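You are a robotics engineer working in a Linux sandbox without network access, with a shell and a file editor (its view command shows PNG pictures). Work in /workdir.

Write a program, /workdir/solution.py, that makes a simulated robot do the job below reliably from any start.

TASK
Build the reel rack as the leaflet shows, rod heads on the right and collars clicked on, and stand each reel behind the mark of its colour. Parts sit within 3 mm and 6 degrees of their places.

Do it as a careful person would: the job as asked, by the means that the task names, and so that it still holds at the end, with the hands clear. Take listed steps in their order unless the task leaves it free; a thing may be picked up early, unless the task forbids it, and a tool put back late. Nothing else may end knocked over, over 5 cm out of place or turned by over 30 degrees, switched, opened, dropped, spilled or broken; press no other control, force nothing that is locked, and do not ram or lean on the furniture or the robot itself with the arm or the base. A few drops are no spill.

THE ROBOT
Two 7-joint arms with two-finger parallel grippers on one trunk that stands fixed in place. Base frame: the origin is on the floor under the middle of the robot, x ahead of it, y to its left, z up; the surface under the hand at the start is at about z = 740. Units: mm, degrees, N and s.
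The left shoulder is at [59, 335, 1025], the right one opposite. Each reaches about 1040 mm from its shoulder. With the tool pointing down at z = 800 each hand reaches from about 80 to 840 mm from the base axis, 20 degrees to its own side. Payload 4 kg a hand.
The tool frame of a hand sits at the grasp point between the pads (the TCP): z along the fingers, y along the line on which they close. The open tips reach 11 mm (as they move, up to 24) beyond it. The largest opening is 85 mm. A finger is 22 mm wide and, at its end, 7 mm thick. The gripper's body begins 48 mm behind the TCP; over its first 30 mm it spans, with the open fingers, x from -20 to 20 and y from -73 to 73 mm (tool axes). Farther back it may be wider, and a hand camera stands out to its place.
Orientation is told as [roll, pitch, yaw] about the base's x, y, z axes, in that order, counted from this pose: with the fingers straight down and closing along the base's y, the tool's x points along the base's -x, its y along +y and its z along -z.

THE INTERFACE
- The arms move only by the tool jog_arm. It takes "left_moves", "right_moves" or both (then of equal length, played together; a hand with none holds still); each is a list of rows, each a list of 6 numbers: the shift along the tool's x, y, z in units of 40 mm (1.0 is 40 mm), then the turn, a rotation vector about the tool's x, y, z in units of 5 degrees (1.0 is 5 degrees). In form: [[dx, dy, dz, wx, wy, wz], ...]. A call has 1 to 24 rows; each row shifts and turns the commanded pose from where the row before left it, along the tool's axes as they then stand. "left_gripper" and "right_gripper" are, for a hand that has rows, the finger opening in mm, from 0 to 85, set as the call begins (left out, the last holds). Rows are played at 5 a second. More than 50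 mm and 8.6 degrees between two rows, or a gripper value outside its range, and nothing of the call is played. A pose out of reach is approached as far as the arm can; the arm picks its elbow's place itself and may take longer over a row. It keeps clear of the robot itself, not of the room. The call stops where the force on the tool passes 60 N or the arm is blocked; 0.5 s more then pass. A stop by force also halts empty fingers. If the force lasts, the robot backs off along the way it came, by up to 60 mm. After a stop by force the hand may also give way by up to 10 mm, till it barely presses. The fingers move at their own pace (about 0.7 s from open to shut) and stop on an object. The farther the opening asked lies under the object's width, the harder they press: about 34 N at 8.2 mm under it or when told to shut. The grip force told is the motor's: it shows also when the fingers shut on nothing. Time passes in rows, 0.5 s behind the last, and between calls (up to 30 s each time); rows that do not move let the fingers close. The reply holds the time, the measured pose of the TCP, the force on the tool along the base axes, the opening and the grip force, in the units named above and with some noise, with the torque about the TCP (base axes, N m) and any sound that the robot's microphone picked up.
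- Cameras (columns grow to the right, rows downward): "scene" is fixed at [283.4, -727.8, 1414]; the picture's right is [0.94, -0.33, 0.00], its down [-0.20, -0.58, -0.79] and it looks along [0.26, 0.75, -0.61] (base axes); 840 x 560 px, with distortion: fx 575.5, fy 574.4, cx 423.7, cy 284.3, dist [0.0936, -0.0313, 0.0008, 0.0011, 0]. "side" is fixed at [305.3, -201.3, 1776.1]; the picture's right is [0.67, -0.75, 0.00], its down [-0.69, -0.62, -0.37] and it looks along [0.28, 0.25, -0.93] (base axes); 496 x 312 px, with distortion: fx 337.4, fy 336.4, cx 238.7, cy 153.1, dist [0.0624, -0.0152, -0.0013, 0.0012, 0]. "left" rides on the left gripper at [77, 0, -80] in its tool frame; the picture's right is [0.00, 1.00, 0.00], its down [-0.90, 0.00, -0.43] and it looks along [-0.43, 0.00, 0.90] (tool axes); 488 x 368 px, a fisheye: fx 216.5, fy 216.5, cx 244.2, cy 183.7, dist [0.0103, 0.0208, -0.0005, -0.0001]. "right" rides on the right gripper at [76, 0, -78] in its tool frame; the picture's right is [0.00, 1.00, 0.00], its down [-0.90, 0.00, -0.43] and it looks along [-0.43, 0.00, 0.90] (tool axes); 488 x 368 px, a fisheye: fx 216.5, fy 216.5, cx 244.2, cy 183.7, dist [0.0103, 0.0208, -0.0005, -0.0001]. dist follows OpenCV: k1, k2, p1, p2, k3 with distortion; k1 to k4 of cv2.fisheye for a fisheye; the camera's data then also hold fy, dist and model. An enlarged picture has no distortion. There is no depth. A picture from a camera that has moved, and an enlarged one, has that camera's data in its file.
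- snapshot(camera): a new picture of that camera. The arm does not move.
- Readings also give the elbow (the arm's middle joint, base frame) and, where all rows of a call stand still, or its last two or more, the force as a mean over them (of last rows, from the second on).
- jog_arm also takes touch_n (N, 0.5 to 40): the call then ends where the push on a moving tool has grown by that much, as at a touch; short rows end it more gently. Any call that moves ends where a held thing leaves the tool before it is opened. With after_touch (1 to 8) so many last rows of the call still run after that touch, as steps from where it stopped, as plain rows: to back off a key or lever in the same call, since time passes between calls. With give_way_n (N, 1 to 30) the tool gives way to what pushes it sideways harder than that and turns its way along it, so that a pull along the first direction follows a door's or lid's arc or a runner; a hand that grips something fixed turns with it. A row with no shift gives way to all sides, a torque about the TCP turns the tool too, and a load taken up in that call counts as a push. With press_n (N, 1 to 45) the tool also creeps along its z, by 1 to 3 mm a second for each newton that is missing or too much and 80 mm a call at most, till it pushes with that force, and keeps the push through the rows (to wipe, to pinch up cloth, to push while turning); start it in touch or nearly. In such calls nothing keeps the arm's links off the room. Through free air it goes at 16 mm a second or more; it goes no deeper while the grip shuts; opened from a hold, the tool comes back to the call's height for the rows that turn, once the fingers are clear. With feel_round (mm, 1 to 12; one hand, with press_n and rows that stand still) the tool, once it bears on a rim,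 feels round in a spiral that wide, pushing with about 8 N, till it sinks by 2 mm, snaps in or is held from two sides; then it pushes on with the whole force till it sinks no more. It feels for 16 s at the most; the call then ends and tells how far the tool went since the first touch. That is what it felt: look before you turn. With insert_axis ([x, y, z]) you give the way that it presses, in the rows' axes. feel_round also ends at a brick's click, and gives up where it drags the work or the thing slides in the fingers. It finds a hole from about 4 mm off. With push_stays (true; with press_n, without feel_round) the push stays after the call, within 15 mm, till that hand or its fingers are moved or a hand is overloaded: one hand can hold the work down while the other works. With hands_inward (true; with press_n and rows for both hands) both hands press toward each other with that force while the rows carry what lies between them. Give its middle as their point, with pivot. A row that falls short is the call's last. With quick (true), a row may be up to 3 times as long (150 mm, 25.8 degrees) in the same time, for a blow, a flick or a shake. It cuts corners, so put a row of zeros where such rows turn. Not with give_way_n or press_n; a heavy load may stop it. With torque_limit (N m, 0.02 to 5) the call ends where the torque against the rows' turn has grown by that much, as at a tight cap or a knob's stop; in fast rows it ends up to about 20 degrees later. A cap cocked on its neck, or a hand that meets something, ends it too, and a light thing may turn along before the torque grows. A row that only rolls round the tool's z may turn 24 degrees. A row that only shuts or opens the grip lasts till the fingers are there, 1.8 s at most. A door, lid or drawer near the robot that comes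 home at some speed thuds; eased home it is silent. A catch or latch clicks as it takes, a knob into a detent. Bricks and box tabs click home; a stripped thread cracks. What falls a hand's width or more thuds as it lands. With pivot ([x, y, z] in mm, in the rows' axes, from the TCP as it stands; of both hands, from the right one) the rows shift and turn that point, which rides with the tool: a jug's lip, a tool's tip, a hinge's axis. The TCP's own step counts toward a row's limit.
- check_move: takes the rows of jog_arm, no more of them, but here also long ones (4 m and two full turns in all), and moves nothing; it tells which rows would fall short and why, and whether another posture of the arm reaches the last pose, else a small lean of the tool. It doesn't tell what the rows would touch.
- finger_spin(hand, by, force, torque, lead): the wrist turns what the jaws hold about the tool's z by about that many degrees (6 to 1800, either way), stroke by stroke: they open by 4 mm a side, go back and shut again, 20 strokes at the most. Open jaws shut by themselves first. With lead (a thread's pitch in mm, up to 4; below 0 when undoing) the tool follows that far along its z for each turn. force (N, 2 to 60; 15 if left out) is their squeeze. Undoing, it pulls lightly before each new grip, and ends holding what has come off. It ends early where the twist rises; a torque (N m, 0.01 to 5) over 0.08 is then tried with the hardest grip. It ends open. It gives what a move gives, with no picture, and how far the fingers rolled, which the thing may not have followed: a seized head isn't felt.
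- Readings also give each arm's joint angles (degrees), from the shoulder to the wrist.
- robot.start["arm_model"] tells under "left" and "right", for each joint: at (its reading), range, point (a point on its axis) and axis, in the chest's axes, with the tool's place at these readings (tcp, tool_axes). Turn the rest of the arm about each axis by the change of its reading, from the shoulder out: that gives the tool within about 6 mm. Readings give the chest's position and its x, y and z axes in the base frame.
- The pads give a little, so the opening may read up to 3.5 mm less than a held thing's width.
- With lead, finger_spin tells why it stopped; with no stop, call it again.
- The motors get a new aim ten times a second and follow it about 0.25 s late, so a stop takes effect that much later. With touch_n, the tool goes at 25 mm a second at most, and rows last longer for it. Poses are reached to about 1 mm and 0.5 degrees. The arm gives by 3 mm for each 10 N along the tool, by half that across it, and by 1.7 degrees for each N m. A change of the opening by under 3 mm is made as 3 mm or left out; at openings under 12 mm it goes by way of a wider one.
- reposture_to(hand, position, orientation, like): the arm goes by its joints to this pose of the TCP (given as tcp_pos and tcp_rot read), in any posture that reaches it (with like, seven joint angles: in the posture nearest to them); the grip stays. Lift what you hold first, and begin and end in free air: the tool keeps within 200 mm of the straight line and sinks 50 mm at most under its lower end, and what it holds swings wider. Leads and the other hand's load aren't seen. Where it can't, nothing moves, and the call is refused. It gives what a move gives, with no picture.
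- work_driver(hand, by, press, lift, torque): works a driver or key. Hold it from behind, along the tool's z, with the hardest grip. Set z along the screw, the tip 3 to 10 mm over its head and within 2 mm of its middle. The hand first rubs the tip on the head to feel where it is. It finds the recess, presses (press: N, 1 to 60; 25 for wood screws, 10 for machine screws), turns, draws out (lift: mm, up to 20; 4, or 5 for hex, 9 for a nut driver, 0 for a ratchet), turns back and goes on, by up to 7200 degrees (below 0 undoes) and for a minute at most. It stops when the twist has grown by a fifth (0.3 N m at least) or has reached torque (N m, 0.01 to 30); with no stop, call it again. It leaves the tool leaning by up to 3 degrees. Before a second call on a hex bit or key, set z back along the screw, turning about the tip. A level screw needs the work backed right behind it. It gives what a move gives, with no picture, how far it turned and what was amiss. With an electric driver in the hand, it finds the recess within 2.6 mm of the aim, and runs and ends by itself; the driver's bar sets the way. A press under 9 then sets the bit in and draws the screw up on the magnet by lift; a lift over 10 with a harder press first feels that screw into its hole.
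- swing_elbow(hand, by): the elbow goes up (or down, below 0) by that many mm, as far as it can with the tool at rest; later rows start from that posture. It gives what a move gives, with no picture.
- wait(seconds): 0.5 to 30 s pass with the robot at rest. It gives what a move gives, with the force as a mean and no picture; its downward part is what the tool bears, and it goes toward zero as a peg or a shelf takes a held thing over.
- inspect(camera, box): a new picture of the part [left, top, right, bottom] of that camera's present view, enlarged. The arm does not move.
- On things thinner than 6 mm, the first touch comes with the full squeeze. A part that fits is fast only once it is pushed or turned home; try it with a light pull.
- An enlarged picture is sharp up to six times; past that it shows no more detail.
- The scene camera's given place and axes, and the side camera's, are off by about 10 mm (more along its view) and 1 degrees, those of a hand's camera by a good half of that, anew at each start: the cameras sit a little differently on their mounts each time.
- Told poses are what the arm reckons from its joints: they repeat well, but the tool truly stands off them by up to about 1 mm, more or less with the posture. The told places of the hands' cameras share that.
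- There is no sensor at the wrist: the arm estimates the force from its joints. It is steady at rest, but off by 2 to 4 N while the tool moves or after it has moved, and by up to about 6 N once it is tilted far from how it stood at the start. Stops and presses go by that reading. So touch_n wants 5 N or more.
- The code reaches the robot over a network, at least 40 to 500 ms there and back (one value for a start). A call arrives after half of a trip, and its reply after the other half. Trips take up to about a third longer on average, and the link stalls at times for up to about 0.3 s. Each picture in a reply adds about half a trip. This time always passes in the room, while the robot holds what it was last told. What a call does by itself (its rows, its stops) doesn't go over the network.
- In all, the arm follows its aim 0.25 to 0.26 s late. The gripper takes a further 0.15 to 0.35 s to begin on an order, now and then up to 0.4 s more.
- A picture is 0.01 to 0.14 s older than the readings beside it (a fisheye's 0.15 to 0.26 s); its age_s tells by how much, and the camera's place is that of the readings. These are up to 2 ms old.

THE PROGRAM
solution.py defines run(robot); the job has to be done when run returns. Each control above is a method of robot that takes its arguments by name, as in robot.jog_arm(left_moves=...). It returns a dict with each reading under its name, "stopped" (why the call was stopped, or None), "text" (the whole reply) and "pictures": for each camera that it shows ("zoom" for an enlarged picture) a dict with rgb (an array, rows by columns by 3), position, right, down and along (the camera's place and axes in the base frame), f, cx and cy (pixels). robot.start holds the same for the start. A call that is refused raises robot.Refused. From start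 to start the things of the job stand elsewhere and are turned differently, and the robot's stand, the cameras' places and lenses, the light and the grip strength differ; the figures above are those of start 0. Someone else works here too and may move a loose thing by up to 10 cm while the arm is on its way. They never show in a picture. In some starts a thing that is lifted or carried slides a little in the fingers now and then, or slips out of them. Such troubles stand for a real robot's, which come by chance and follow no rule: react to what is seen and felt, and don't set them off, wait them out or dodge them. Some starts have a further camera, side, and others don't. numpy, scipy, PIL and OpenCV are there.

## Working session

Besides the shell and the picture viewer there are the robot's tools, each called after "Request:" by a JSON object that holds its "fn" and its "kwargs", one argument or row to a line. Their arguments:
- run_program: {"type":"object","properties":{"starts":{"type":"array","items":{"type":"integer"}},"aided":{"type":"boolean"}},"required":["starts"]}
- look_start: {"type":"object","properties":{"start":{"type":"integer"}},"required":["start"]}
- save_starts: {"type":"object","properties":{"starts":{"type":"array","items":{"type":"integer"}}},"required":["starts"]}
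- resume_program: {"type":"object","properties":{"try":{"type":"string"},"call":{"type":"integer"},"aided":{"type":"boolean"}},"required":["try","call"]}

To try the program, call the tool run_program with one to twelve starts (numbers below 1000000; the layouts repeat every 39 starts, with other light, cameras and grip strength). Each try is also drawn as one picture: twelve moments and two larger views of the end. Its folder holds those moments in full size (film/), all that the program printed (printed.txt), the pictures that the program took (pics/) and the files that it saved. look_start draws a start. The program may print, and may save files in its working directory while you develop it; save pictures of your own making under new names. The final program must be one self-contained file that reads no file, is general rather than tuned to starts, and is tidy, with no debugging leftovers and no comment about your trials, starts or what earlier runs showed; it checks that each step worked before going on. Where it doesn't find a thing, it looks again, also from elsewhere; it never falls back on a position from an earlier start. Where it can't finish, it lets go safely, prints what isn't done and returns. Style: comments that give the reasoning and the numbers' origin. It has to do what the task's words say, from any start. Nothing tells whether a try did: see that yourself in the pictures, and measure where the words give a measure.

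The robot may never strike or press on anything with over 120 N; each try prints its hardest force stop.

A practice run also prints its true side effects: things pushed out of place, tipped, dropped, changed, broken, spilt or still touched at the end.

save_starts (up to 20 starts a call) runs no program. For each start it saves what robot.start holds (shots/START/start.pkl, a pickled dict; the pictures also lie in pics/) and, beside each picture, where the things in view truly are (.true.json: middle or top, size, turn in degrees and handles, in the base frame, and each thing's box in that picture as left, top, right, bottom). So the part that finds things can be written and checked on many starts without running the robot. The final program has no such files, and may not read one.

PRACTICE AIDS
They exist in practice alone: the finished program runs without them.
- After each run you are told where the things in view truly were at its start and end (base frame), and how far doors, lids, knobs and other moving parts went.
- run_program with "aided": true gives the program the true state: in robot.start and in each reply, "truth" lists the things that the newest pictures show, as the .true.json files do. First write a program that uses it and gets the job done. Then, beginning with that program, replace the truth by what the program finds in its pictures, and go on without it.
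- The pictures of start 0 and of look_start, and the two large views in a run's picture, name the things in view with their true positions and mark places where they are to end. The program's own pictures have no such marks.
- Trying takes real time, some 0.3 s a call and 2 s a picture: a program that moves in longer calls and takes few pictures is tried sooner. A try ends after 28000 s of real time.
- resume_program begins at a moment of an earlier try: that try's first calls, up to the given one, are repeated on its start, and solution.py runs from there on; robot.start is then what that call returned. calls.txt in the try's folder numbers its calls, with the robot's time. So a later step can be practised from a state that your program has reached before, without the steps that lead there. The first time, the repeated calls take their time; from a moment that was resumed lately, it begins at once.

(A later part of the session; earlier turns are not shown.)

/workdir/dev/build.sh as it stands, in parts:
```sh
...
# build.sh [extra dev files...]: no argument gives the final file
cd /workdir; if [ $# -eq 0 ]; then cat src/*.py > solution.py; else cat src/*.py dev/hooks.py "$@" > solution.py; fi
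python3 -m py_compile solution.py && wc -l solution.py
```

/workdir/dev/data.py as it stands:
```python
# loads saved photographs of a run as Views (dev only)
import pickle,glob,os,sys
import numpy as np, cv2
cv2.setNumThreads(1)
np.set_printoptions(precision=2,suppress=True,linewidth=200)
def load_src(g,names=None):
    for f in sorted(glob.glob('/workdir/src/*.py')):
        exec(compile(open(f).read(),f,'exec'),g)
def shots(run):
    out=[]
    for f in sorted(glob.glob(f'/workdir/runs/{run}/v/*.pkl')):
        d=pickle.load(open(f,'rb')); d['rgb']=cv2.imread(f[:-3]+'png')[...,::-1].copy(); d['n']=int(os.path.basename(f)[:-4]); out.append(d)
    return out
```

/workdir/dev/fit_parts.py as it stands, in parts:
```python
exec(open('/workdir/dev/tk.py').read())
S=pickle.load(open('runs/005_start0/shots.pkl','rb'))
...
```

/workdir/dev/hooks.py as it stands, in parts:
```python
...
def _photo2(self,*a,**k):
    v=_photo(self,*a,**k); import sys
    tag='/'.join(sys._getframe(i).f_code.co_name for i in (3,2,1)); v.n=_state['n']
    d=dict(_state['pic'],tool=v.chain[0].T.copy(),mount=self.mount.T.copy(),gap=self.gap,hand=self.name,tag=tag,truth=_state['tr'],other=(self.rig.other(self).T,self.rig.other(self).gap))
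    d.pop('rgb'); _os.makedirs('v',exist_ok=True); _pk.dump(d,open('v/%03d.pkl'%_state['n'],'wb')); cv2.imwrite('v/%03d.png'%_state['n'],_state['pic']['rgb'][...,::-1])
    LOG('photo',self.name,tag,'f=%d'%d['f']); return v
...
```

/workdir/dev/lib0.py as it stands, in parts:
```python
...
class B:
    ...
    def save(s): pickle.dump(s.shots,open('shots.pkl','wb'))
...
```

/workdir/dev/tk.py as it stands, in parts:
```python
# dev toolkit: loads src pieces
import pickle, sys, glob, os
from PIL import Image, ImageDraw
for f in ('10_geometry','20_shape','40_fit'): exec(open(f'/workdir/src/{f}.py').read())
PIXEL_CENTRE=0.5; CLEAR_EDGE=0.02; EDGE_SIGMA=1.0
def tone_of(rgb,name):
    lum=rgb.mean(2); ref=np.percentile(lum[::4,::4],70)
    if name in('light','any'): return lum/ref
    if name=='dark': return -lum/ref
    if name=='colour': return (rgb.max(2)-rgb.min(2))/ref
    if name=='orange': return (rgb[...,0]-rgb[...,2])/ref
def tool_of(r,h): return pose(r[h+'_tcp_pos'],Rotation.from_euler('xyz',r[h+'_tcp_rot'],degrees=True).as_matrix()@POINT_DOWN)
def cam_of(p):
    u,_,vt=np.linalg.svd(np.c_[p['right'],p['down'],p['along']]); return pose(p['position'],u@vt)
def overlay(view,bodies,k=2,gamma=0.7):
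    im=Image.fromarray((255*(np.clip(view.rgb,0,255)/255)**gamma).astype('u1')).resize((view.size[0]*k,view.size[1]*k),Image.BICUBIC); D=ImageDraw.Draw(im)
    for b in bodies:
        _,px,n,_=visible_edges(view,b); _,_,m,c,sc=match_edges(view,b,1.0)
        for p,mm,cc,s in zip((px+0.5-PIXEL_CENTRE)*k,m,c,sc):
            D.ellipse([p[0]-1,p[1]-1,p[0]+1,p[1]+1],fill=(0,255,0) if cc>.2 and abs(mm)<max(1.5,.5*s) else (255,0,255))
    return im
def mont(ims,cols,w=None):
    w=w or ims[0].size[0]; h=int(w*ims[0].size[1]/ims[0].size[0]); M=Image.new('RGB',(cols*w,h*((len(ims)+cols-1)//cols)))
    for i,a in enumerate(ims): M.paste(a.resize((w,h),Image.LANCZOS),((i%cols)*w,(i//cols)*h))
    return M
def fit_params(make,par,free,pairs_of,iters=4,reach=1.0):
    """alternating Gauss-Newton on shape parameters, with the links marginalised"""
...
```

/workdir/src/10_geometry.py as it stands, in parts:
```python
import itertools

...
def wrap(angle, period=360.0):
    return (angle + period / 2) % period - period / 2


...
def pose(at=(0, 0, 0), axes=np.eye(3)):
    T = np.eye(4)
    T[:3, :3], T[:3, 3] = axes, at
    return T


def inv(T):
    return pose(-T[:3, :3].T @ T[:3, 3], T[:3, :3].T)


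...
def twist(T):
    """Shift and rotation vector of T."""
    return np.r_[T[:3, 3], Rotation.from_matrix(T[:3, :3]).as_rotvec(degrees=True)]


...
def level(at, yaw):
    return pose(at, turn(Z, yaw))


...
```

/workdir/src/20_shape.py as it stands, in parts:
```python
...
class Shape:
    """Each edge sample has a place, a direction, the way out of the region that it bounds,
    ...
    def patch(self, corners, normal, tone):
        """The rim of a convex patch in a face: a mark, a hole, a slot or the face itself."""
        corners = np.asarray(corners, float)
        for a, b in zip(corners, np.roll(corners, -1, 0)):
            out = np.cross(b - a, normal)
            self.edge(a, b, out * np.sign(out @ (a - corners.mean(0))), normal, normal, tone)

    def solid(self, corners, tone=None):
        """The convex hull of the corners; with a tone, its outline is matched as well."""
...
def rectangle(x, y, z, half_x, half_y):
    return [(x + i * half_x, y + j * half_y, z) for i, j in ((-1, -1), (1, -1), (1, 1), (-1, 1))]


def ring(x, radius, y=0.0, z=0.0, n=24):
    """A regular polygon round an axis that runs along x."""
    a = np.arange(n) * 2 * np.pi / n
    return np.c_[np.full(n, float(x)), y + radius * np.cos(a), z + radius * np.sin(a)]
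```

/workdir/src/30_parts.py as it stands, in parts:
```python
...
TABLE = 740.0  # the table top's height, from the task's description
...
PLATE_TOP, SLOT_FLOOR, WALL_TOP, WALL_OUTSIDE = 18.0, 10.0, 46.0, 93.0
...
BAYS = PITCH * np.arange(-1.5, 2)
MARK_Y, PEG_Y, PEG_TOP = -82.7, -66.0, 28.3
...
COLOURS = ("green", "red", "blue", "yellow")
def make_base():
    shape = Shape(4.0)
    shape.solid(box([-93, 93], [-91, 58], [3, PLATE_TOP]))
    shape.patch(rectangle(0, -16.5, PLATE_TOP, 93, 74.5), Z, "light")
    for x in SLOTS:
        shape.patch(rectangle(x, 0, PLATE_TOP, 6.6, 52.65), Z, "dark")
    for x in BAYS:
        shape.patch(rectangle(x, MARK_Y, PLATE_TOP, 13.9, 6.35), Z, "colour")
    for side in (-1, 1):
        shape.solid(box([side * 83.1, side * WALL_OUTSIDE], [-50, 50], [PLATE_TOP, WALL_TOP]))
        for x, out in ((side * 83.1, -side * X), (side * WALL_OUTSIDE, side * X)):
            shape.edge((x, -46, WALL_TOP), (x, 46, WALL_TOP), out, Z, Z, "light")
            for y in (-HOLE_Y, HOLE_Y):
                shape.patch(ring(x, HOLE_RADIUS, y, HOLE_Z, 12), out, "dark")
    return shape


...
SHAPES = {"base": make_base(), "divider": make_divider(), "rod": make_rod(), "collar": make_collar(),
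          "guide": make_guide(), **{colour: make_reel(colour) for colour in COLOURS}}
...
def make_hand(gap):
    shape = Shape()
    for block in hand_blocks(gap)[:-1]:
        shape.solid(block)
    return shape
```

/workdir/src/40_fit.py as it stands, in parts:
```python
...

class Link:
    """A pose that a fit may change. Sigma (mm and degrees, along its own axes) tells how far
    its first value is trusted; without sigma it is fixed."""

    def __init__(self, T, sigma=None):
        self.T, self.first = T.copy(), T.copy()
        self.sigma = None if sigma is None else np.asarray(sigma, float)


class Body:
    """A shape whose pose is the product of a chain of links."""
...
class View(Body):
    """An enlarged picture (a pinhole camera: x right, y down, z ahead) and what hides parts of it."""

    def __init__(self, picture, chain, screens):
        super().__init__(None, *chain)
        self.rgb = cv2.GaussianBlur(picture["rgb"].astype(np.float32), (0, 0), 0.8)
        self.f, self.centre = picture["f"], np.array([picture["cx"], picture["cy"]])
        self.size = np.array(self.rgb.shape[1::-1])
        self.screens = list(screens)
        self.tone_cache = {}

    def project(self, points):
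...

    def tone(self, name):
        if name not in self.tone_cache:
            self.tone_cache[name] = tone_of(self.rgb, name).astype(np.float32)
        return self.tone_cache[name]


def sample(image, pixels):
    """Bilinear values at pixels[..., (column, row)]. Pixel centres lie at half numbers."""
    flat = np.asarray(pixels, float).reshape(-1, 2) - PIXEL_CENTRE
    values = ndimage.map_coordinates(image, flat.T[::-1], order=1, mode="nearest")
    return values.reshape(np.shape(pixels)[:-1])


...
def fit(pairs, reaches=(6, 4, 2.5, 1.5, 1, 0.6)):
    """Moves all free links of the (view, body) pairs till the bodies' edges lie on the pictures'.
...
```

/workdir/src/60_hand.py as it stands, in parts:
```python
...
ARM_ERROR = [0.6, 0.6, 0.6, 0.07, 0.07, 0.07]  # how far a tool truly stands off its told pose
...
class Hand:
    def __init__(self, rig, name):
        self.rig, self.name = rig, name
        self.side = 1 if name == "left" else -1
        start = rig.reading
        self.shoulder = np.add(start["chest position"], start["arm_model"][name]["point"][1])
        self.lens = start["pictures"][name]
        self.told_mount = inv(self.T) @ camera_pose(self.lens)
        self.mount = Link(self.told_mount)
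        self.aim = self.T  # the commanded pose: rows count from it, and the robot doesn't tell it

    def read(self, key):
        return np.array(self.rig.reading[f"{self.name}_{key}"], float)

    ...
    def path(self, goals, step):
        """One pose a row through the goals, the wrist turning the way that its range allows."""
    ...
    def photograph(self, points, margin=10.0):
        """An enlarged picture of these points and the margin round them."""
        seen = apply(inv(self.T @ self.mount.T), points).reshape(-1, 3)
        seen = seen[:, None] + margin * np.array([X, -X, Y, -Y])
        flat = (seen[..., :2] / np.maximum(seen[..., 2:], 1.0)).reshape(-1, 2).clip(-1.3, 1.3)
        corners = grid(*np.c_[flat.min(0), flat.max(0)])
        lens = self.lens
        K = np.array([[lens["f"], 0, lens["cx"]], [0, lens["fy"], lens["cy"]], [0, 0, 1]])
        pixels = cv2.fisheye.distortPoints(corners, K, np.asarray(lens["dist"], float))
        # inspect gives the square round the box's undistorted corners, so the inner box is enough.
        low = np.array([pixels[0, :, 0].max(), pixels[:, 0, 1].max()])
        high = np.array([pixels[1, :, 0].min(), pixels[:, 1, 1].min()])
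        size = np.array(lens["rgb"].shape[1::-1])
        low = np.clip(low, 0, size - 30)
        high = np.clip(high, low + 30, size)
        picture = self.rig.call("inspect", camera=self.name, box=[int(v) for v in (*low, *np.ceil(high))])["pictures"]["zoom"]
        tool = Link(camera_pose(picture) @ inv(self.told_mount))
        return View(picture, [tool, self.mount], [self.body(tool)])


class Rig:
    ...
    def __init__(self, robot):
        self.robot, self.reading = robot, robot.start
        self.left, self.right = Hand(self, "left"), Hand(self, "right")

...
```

```bash
cd /workdir && python3 - <<'E'
import pickle
from PIL import Image
S=pickle.load(open('runs/005_start0/shots.pkl','rb'))
print([(i,s['tag'],s['hand'][0],int(s['pic']['f'])) for i,s in enumerate(S)])
idx=[10,14,15,18,19,20,22,25]
M=Image.new('RGB',(400*4,400*2))
for i,k in enumerate(idx): M.paste(Image.fromarray(S[k]['pic']['rgb']).resize((400,400),Image.LANCZOS),((i%4)*400,(i//4)*400))
M.save('tmp/m.png')
E
```

```text
[(0, 'base', 'r', 365), (1, 'fing', 'r', 365), (2, 'base', 'r', 366), (3, 'base', 'r', 438), (4, 'base', 'r', 755), (5, 'base', 'r', 431), (6, 'base', 'r', 917), (7, 'base', 'r', 368), (8, 'base', 'r', 276), (9, 'base', 'r', 449), (10, 'rod', 'r', 322), (11, 'rod', 'r', 808), (12, 'rod', 'r', 1294), (13, 'rod', 'r', 297), (14, 'rod', 'r', 849), (15, 'rod', 'r', 849), (16, 'guide', 'r', 469), (17, 'guide', 'r', 431), (18, 'collar', 'r', 1820), (19, 'collar', 'r', 1759), (20, 'div', 'l', 716), (21, 'fing', 'l', 376), (22, 'div', 'l', 759), (23, 'div', 'l', 805), (24, 'reel', 'l', 395), (25, 'reel', 'l', 793), (26, 'reel', 'l', 797), (27, 'fing', 'l', 347), (28, 'fing', 'l', 347), (29, 'fing', 'l', 347), (30, 'fing', 'l', 347), (31, 'scene', 's', 1508), (32, 'scene', 's', 1272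)]
```

View /workdir/tmp/m.png

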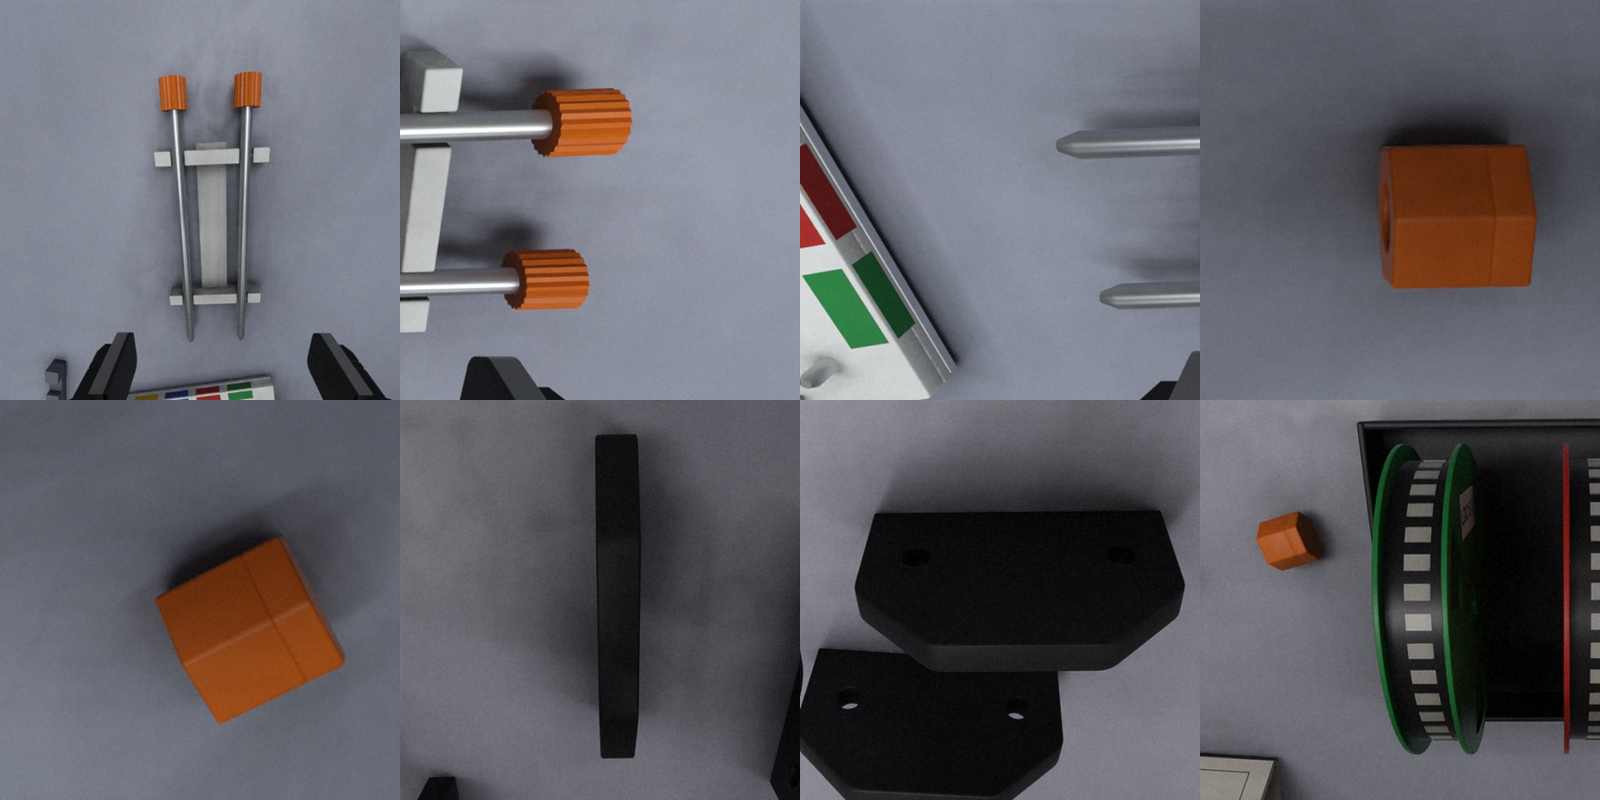

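```bash
cd /workdir && python3 - <<'E'
import sys; sys.path.insert(0,'dev')
from data import *
# table colour from the start picture vs the survey picture; hue statistics
H=[]
for s in (1,2,4,5,9,13,14,15,19,22,24,25):
    st=pickle.load(open(f'shots/{s}/start.pkl','rb')); S=shots(f'007_start{s}')
    out=[]
    for h in('left','right'):
        rgb=st['pictures'][h]['rgb'].astype(float); hh,w=rgb.shape[:2]
        c=rgb[hh//8:hh//2,w//4:3*w//4].reshape(-1,3); lum=c.mean(1); c=c[lum>0.5*np.percentile(lum,75)]
        a=np.median(c/c.mean(1,keepdims=True),0)
        d=[d for d in S if d['hand']==h][0]; b=np.median(d['rgb'][100:380,100:380].reshape(-1,3),0)
        out+=[(a/(b/b.mean())).round(3)]
        for d in S:
            if d['hand']==h:
                n=cv2.GaussianBlur(d['rgb'].astype('f4'),(0,0),.8)/b.astype('f4'); hsv=cv2.cvtColor(n,cv2.COLOR_RGB2HSV)
                m=(hsv[...,1]>.5)&(hsv[...,2]>.2); H.append(hsv[...,0][m])
    print(s,*out)
H=np.concatenate(H); c,e=np.histogram(H,72,(0,360)); print([(int(a),int(b/100)) for a,b in zip(e,c) if b>300])
E
```

```text
1 [1. 1. 1.] [1. 1. 1.]
2 [1. 1. 1.] [1.   1.   0.99]
4 [1. 1. 1.] [1. 1. 1.]
5 [1. 1. 1.] [1. 1. 1.]
9 [1. 1. 1.] [1. 1. 1.]
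13 [1. 1. 1.] [1. 1. 1.]
14 [1.   1.   1.01] [1. 1. 1.]
15 [0.99 1.   1.01] [1. 1. 1.]
19 [1. 1. 1.] [1.   1.   0.99]
22 [0.99 1.   1.01] [1.   1.   0.99]
24 [1. 1. 1.] [1. 1. 1.]
25 [0.99 1.   1.01] [1. 1. 1.]
[(0, 839), (5, 316), (10, 34), (15, 106), (20, 420), (25, 45), (30, 8), (35, 59), (40, 344), (45, 643), (50, 6), (110, 4), (115, 8), (120, 28), (125, 314), (130, 303), (135, 4), (215, 214), (220, 369), (225, 6), (355, 8)]
```

```bash
cd /workdir && python3 - <<'E'
import re
s=open('src/40_fit.py').read()
s=s.replace('''class Link:
''','''CLEAR_EDGE = 0.02  # a fall of tone per pixel that stands out of the grain; the table's brightness is 1
EDGE_SIGMA = 1.0   # pixels; fits leave 0.25, but neighbouring samples err alike
HUES = {"red": (2, 11), "orange": (22, 9), "yellow": (44, 13), "green": (128, 30), "blue": (220, 25)}  # middle, half width


def colour_cast(rgb):
    """The table's colour in a hand camera's wide picture, whose upper middle is mostly table."""
    height, width = rgb.shape[:2]
    pixels = rgb[height // 8:height // 2, width // 4:3 * width // 4].reshape(-1, 3).astype(float)
    pixels = pixels[pixels.mean(1) > 0.5 * np.percentile(pixels.mean(1), 75)]
    return np.median(pixels / pixels.mean(1, keepdims=True), 0)


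def against_table(rgb, cast):
    """The picture in units of the table's colour. The exposure changes from picture to picture;
    the table is told from the white parts by being a tenth bluer."""
    rgb = cv2.GaussianBlur(rgb.astype(np.float32), (0, 0), 0.8) / cast.astype(np.float32)
    coarse = cv2.resize(rgb, None, fx=1 / 8, fy=1 / 8, interpolation=cv2.INTER_AREA).reshape(-1, 3)
    light = coarse.mean(1)
    table = (np.ptp(coarse, axis=1) < 0.04 * light) & (light > 0.4 * np.percentile(light, 95))
    return rgb / np.float32(np.percentile(light[table], 60) if table.mean() > 0.04 else 150.0)


def tone_of(rgb, name):
    """A picture in which the named kind of surface is higher than what lies round it."""
    red, green, blue = np.moveaxis(rgb, 2, 0)
    light = (red + green + blue) / 3
    return {"light": lambda: light, "any": lambda: light, "dark": lambda: -light, "grey": lambda: -light,
            "steel": lambda: 3 * (red - blue) - light, "orange": lambda: red - blue,
            "red": lambda: red - green, "yellow": lambda: (red + green) / 2 - blue,
            "green": lambda: green - red, "blue": lambda: blue - red}[name]()


def mask_of(rgb, name):
    """Where the picture shows the named kind of surface."""
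    hue, saturation, value = np.moveaxis(cv2.cvtColor(rgb, cv2.COLOR_RGB2HSV), 2, 0)
    if name in HUES:
        middle, half_width = HUES[name]
        return (np.abs(wrap(hue - middle)) < half_width) & (saturation > 0.45) & (value > 0.17)
    if name == "dark":
        return value < 0.42
    if name == "grey":
        return (value > 0.15) & (value < 0.78) & (saturation < 0.25)
    shade = cv2.medianBlur((100 * value).clip(0, 255).astype(np.uint8), 31) / 100.0
    plain = (saturation < 0.045) & (np.abs(value - shade) < 0.1)
    return plain & (value > 0.55) if name == "table" else ~plain & (saturation < 0.25)


class Link:
''',1)
s=s.replace('''    def __init__(self, picture, chain, screens):
        super().__init__(None, *chain)
        self.rgb = cv2.GaussianBlur(picture["rgb"].astype(np.float32), (0, 0), 0.8)
''','''    def __init__(self, picture, cast, chain, screens):
        super().__init__(None, *chain)
        self.rgb = against_table(picture["rgb"], cast)
''')
s=s.replace('''        self.tone_cache = {}
''','''        self.tone = functools.cache(lambda name: tone_of(self.rgb, name))
        self.mask = functools.cache(lambda name: mask_of(self.rgb, name).astype(np.float32))
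''')
s=s.replace('''
    def tone(self, name):
        if name not in self.tone_cache:
            self.tone_cache[name] = tone_of(self.rgb, name).astype(np.float32)
        return self.tone_cache[name]
''','')
s=s.replace("- PIXEL_CENTRE","- 0.5")
open('src/40_fit.py','w').write(s)
s=open('src/10_geometry.py').read().replace('import itertools','import functools')
open('src/10_geometry.py','w').write(s)
s=open('src/60_hand.py').read()
s=s.replace('''        self.told_mount =''','''        self.cast = colour_cast(self.lens["rgb"])
        self.told_mount =''').replace("return View(picture, [tool","return View(picture, self.cast, [tool")
open('src/60_hand.py','w').write(s)
s=open('src/30_parts.py').read()
s=s.replace('''    for x in BAYS:
        shape.patch(rectangle(x, MARK_Y, PLATE_TOP, 13.9, 6.35), Z, "colour")''','''    for x, colour in zip(BAYS, COLOURS):
        shape.patch(rectangle(x, MARK_Y, PLATE_TOP, 13.9, 6.35), Z, colour)''')
open('src/30_parts.py','w').write(s)
t=open('dev/tk.py').read()
i=t.index('def tool_of')
t='''# dev toolkit: loads src pieces
import sys; sys.path.insert(0,'/workdir/dev')
from data import *
from PIL import Image, ImageDraw
load_src(globals()); PIXEL_CENTRE=0.5
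def casts(start):
    st=pickle.load(open(f'/workdir/shots/{start}/start.pkl','rb')); return {h:colour_cast(st['pictures'][h]['rgb']) for h in('left','right')}
def view_of(d,mount=None,cast=None,sigma=None):
    tool=Link(d['tool'],sigma); v=View(d,d['cast'] if cast is None else cast,[tool,mount or Link(d['mount'])],[Body(make_hand(d['gap']),tool)]); v.d=d; return v
'''+t[i:]
t=t.replace("(np.clip(view.rgb,0,255)/255)","(np.clip(view.rgb/1.5,0,1))")
open('dev/tk.py','w').write(t)
h=open('dev/hooks.py').read().replace("gap=self.gap,hand","cast=self.cast,gap=self.gap,hand")
open('dev/hooks.py','w').write(h)
E
python3 --version
cat > dev/fit_parts2.py <<'E'
exec(open('/workdir/dev/tk.py').read())
S=pickle.load(open('runs/005_start0/shots.pkl','rb')); C=casts(0)
m0={h:inv(tool_of(S[i]['read'],h))@cam_of(S[i]['pic']) for h,i in(('right',0),('left',20))}
mount={'right':Link(m0['right']@pickle.load(open('tmp/mount_right0.pkl','rb'))),'left':Link(m0['left'],[6,6,10,.5,.5,.5])}
def V(i):
    h=S[i]['hand']; t=Link(cam_of(S[i]['pic'])@inv(m0[h]),[.5,.5,.3,.05,.05,.05]); return View(S[i]['pic'],C[h],[t,mount[h]],[Body(make_hand(85),t)])
ims=[]
par=dict(hl=19.5,hr=9,r=4,L=197.5,cone=6,tr=2)
def make(p):
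    g=type('P',(),p); s=Shape(2)
    s.solid([ring(-g.hl,g.hr),ring(0,g.hr)],'orange')
    s.solid([ring(0,g.r),ring(g.L-g.cone,g.r),ring(g.L,g.tr)],'steel')
    return s
views=[V(i) for i in range(10,16)]
L=[Link(level([x,y,758],114)@pose([-88.5,0,0]),[2,2,.5,.01,.2,1]) for x,y in((538,-313),(583,-291))]
def pairs_of(s): return [(v,Body(s,l)) for v in views for l in L]
fit(pairs_of(make(par)),(3,2,1.5))
fit_params(make,par,list(par),pairs_of,4,2.); P=fit_params(make,par,list(par),pairs_of,3,.8)
for l in L: print(twist(inv(l.first)@l.T))
ims+=[overlay(views[i],[P[2*i][1],P[2*i+1][1]]) for i in (0,2,5)]
ims+=[Image.fromarray((np.clip(views[5].tone('steel')+1.5,0,1.2)*200).astype('u1')).convert('RGB')]
ims+=[Image.fromarray((views[0].mask('steel')*200).astype('u1')).convert('RGB')]
mont(ims,5,380).save('tmp/a.png')
st=pickle.load(open('shots/0/start.pkl','rb'))
import json
for t in json.load(open('shots/0/pics/'+[f for f in os.listdir('shots/0/pics') if 'scene.true' in f][0])):
    if 'divider' in t['name'] or ' reel' in t['name']: print(t['name'],t['centre'],t['yaw'])
E
python3 dev/fit_parts2.py
```

```text
Python 3.13.15
rms px 0.69 agree [0.62 0.67 0.65 0.63 0.61 0.65 0.8  0.39 0.7  0.62 0.33 0.71]
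hl=17.51(0.09) hr=8.98(0.03) r=3.94(0.02) L=199.68(0.48) cone=4.12(0.42) tr=2.47(0.21)
rms px 0.42 agree [0.61 0.68 0.6  0.6  0.59 0.62 0.81 0.39 0.68 0.61 0.39 0.71]
hl=17.53(0.09) hr=8.98(0.03) r=3.97(0.02) L=200.01(0.52) cone=4.88(0.48) tr=1.82(0.32)
[-2.33 -4.09 -0.11  0.    0.11  2.09]
[-2.26 -4.21 -0.16  0.    0.07  1.98]Traceback (most recent call last):
  File "/workdir/dev/fit_parts2.py", line 27, in <module>
    if 'divider' in t['name'] or ' reel' in t['name']: print(t['name'],t['centre'],t['yaw'])
                    ~^^^^^^^^
TypeError: string indices must be integers, not 'str'
```

View /workdir/tmp/a.png

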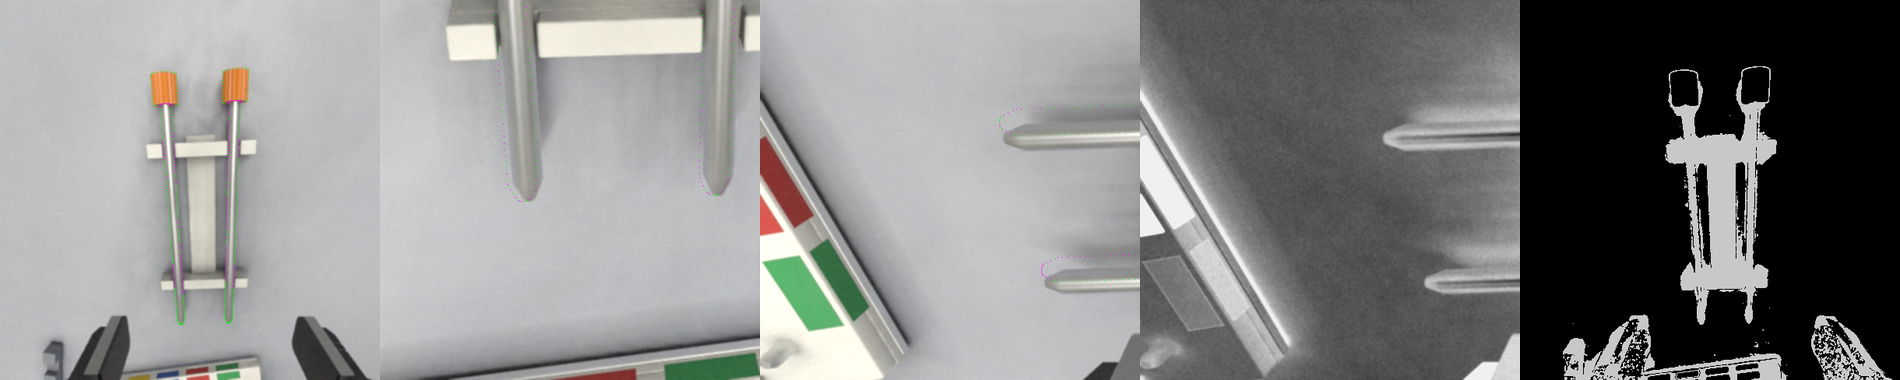

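```bash
cd /workdir && sed -i 's|"steel": lambda: 3 \* (red - blue) - light,|"steel": lambda: 3 * (red - blue) / (light + 0.1),|' src/40_fit.py && sed -i 's/^fit(pairs_of(make(par)),(3,2,1.5))/fit(pairs_of(make(par)),(6,6,4,3,2,1.5))/; s/+1.5,0,1.2)/+.3,0,1.2)/; /^st=pickle/,$d' dev/fit_parts2.py && python3 dev/fit_parts2.py; python3 - <<'E'
import json,glob
d=json.load(open(glob.glob('/workdir/shots/0/pics/*scene.true.json')[0]))
print(d.keys())
for t in d['things']:
    if 'divider' in t['name'] or t['name'].endswith(' reel'): print(t['name'],t['centre'],t['yaw'])
E
```

```text
rms px 0.85 agree [0.76 0.55 0.6  0.61 0.5  0.49 0.77 0.75 0.55 0.5  0.67 0.59]
hl=19.58(0.13) hr=8.96(0.03) r=3.40(0.02) L=196.52(0.46) cone=6.92(0.34) tr=1.51(0.09)
rms px 0.49 agree [0.78 0.52 0.62 0.66 0.47 0.43 0.77 0.73 0.54 0.54 0.75 0.67]
hl=19.66(0.14) hr=8.96(0.03) r=3.35(0.03) L=196.80(0.47) cone=6.40(0.43) tr=1.47(0.10)
[-0.15 -3.3   0.13 -0.   -0.04  1.96]
[-0.05 -3.3   0.19 -0.   -0.05  1.97]
dict_keys(['time_s', 'things'])
black divider [560.0, 359.0, 771.0] -59.0
black divider [401.0, 211.0, 771.0] -76.0
black divider [396.0, 125.0, 771.0] -70.0
black divider [535.0, 210.0, 771.0] -117.0
black divider [546.0, 101.0, 771.0] -68.0
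blue reel [695.0, 312.0, 793.0] 42.0
yellow reel [700.0, 261.0, 793.0] 42.0
red reel [705.0, 211.0, 793.0] 42.0
green reel [710.0, 160.0, 793.0] 42.0
```

View /workdir/tmp/a.png

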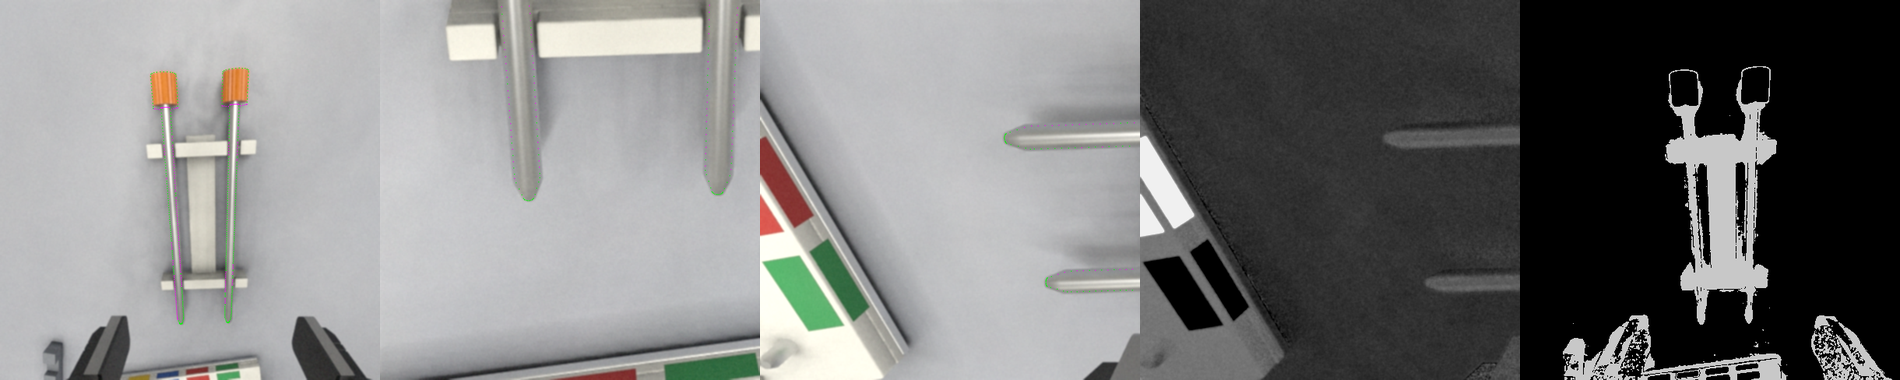

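```bash
cd /workdir && cat > dev/fit_parts3.py <<'E'
exec(open('/workdir/dev/tk.py').read())
# calibrate on the base views of run 007, then fit divider + reel parameters on the survey views
def calibrated(start):
    S=shots(f'007_start{start}'); C=casts(start)
    tr={}
    for d in S:
        for t in d['truth']: tr[(t['name'],tuple(t['centre']))]=t
    tr=list(tr.values()); b=[t for t in tr if 'base' in t['name']][0]
    base=Link(level([*b['centre'][:2],TABLE],b['yaw'])@pose([0,16.5,0]),[20,20,.1,.01,.01,5])
    M={h:Link([d for d in S if d['hand']==h][0]['mount'],[8,8,12,.7,.7,.7]) for h in C}
    V=[view_of(d,M[d['hand']],C[d['hand']],ARM_ERROR) for d in S]
    B=Body(SHAPES['base'],base)
    sc=fit([(v,B) for v in V[4:]],(14,14,10,8,6,4,2.5,1.5,1,.6,.6))
    return V,M,B,tr,sc
if __name__=='__main__':
  for s in (1,2,4,5,9,13,14,15,19,22,24,25):
    V,M,B,tr,sc=calibrated(s)
    print(s,np.round(sc,2),'base',twist(inv(B.chain[0].first)@B.T)[[0,1,5]],*[twist(inv(m.first)@m.T) for m in M.values()],'arm',max(np.linalg.norm(twist(inv(v.chain[0].first)@v.chain[0].T)[:3]) for v in V[4:]).round(2))
E
python3 dev/fit_parts3.py
```

```text
1 [1. 1. 1. 1. 1. 1.] base [1.08 0.7  0.08] [-1.46  1.27  4.92 -0.39  0.48  0.44] [-0.37 -0.83 -6.73 -0.6  -0.31 -0.3 ] arm 0.65
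2 [1. 1. 1. 1. 1. 1.] base [0.46 0.39 0.45] [ 6.48 -4.27 -3.86 -0.25 -0.17  0.26] [ -0.06   5.89 -14.41   0.44   0.51  -0.15] arm 0.7
4 [1. 1. 1. 1. 1. 1.] base [-0.62  0.59  0.05] [-10.89  -3.13   3.61   0.65  -0.25   0.36] [-10.8   -4.82   1.04  -0.16  -0.34  -0.58] arm 0.68
5 [1. 1. 1. 1. 1. 1.] base [ 0.32 -0.37 -0.59] [-1.93  5.64 -8.55  0.13  0.58  0.09] [ 5.13  4.28 -1.52  0.23  0.34  0.22] arm 1.04
9 [1.   0.99 1.   1.   1.   1.  ] base [-0.57 -0.94 -0.13] [ 3.14 -3.23  1.8  -0.01  0.14  0.27] [ 5.34 -6.75 -7.74  0.1  -0.27 -0.39] arm 1.43
13 [1. 1. 1. 1. 1. 1.] base [-0.28  0.95  0.11] [ 3.27 -0.    6.98  0.14  0.12 -0.02] [ 1.95  5.04 -8.24  0.05 -0.71 -0.35] arm 1.6
14 [1. 1. 1. 1. 1. 1.] base [-0.75  0.51 -0.23] [-4.22  3.99  8.44  0.13 -0.4   0.12] [ 1.23 -3.08  0.44  0.16  0.2  -0.19] arm 1.01
15 [1. 1. 1. 1. 1. 1.] base [-0.83  0.01  0.83] [-5.83 -0.65  1.16  0.38  0.3  -0.14] [ 2.53 -1.98 -5.18  0.42 -0.19 -0.18] arm 1.59
19 [1. 1. 1. 1. 1. 1.] base [0.56 0.44 0.59] [ 2.07  1.18 11.35 -0.01 -0.07  0.43] [ 5.55  2.4  -6.41 -0.18  0.19 -0.34] arm 0.88
22 [1. 1. 1. 1. 1. 1.] base [-1.54  0.26  0.21] [-0.47 -0.54 -1.77  0.17 -0.44  0.28] [ 3.63  1.02 -7.99 -0.25  0.02 -0.47] arm 1.36
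24 [1. 1. 1. 1. 1. 1.] base [-0.01  0.31 -0.12] [ -1.01   0.35 -14.15   0.41  -0.11   0.31] [-3.07 -0.58 -0.7  -0.18 -0.12  0.34] arm 0.69
25 [1. 1. 1. 1. 1. 1.] base [-0.21  0.73  0.18] [-2.07  5.68  7.21  0.31  0.22 -0.22] [ 0.43 -1.83  3.08 -0.53 -0.46  0.12] arm 0.99
```

```bash
cd /workdir && cat > dev/fit_parts4.py <<'E'
exec(open('/workdir/dev/fit_parts3.py').read().split("if __name__")[0])
S=pickle.load(open('runs/005_start0/shots.pkl','rb')); C=casts(0)
m0=inv(tool_of(S[20]['read'],'left'))@cam_of(S[20]['pic']); mount=Link(m0,[6,6,10,.5,.5,.5])
def V(i):
    t=Link(cam_of(S[i]['pic'])@inv(m0),[.5,.5,.3,.05,.05,.05]); return View(S[i]['pic'],C['left'],[t,mount],[Body(make_hand(85),t)])
views=[V(i) for i in (20,21,22,23,24,25,26)]
D=[Link(level([x,y,740],a),[1.,1.,.05,.01,.01,1]) for x,y,a in((560,359,-59),(401,211,-76),(396,125,-70),(535,210,-117),(546,101,-68))]
par=dict(hl=52,h=39.5,w=26,H=62,t=6)
def make(p):
    g=type('P',(),p); s=Shape(2.5)
    s.solid([(x,k*y,z) for x in(-g.t,g.t) for k in(-1,1) for y,z in((g.hl,0),(g.hl,g.h),(g.w,g.H))],'dark'); return s
def pairs_of(s): return [(v,Body(s,l)) for v in views[:5] for l in D]
fit(pairs_of(make(par)),(12,12,8,6,4,3,2,1.5)); print(twist(inv(mount.first)@mount.T))
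fit_params(make,par,list(par),pairs_of,3,1.5); P=fit_params(make,par,list(par),pairs_of,3,.8); print(twist(inv(mount.first)@mount.T))
ims=[overlay(views[i],[p[1] for p in P[5*i:5*i+5]]) for i in (2,3)]
mount=mount; mount.sigma=None
yaw=np.degrees(np.arctan2(152,-15))
R={c:Link(level([x,y,793],yaw),[1,1,.5,.01,2,2]) for c,x,y in(('blue',695,312),('yellow',700,261),('red',705,211),('green',710,160))}
par=dict(R=51,w=10,t=2)
def make(p):
    g=type('P',(),p); out={}
    for c in R:
        s=Shape(3)
        for k in(-1,1): s.solid([ring(k*x,g.R,n=48) for x in(g.w-g.t,g.w)],c)
        s.solid([ring(k*8,47.) for k in(-1,1)]); out[c]=s
    return out
def pairs_of(s): return [(v,Body(s[c],R[c])) for v in views[4:] for c in R]
fit(pairs_of(make(par)),(3,2,1.5))
fit_params(make,par,list(par),pairs_of,3,1.); P=fit_params(make,par,list(par),pairs_of,3,.7)
for l in R.values(): print(twist(inv(l.first)@l.T))
ims+=[overlay(views[4+i],[p[1] for p in P[4*i:4*i+4]]) for i in (0,2)]
mont(ims,4,480).save('tmp/a.png')
E
python3 dev/fit_parts4.py
```

```text
[-3.91  3.53 -1.49  0.45 -0.45  0.13]
rms px 0.26 agree [0.   1.   1.   0.   1.   0.5  1.   1.   1.   1.   0.   0.73 0.85 0.   0.   0.   0.83 1.   0.   0.   0.   0.   0.   1.   0.97]
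hl=51.55(0.11) h=38.99(0.14) w=26.23(0.19) H=60.85(0.18) t=5.92(0.02)
rms px 0.22 agree [0.   1.   1.   0.   1.   0.5  1.   1.   1.   1.   0.   0.74 0.85 0.   0.   0.   0.83 1.   0.   0.   0.   0.   0.   1.   0.97]
hl=51.55(0.11) h=39.01(0.15) w=26.17(0.20) H=60.81(0.18) t=5.93(0.02)
[-3.89  2.68  0.68  0.35 -0.52  0.17]
rms px 0.24 agree [0.9  0.99 0.95 0.81 0.   0.   1.   0.85 0.   0.   1.   0.84]
R=50.69(0.08) w=9.90(0.03) t=1.50(0.05)
rms px 0.24 agree [0.9  0.99 0.96 0.81 0.   0.   1.   0.85 0.   0.   1.   0.84]
R=50.69(0.08) w=9.90(0.03) t=1.49(0.05)
[0.44 0.69 0.   0.   0.09 0.15]
[ 1.18  0.41 -0.01 -0.    0.16  0.02]
[ 0.52  0.53  0.01 -0.    0.14  0.04]
[ 1.25  0.43 -0.07 -0.    0.04  0.09]
```

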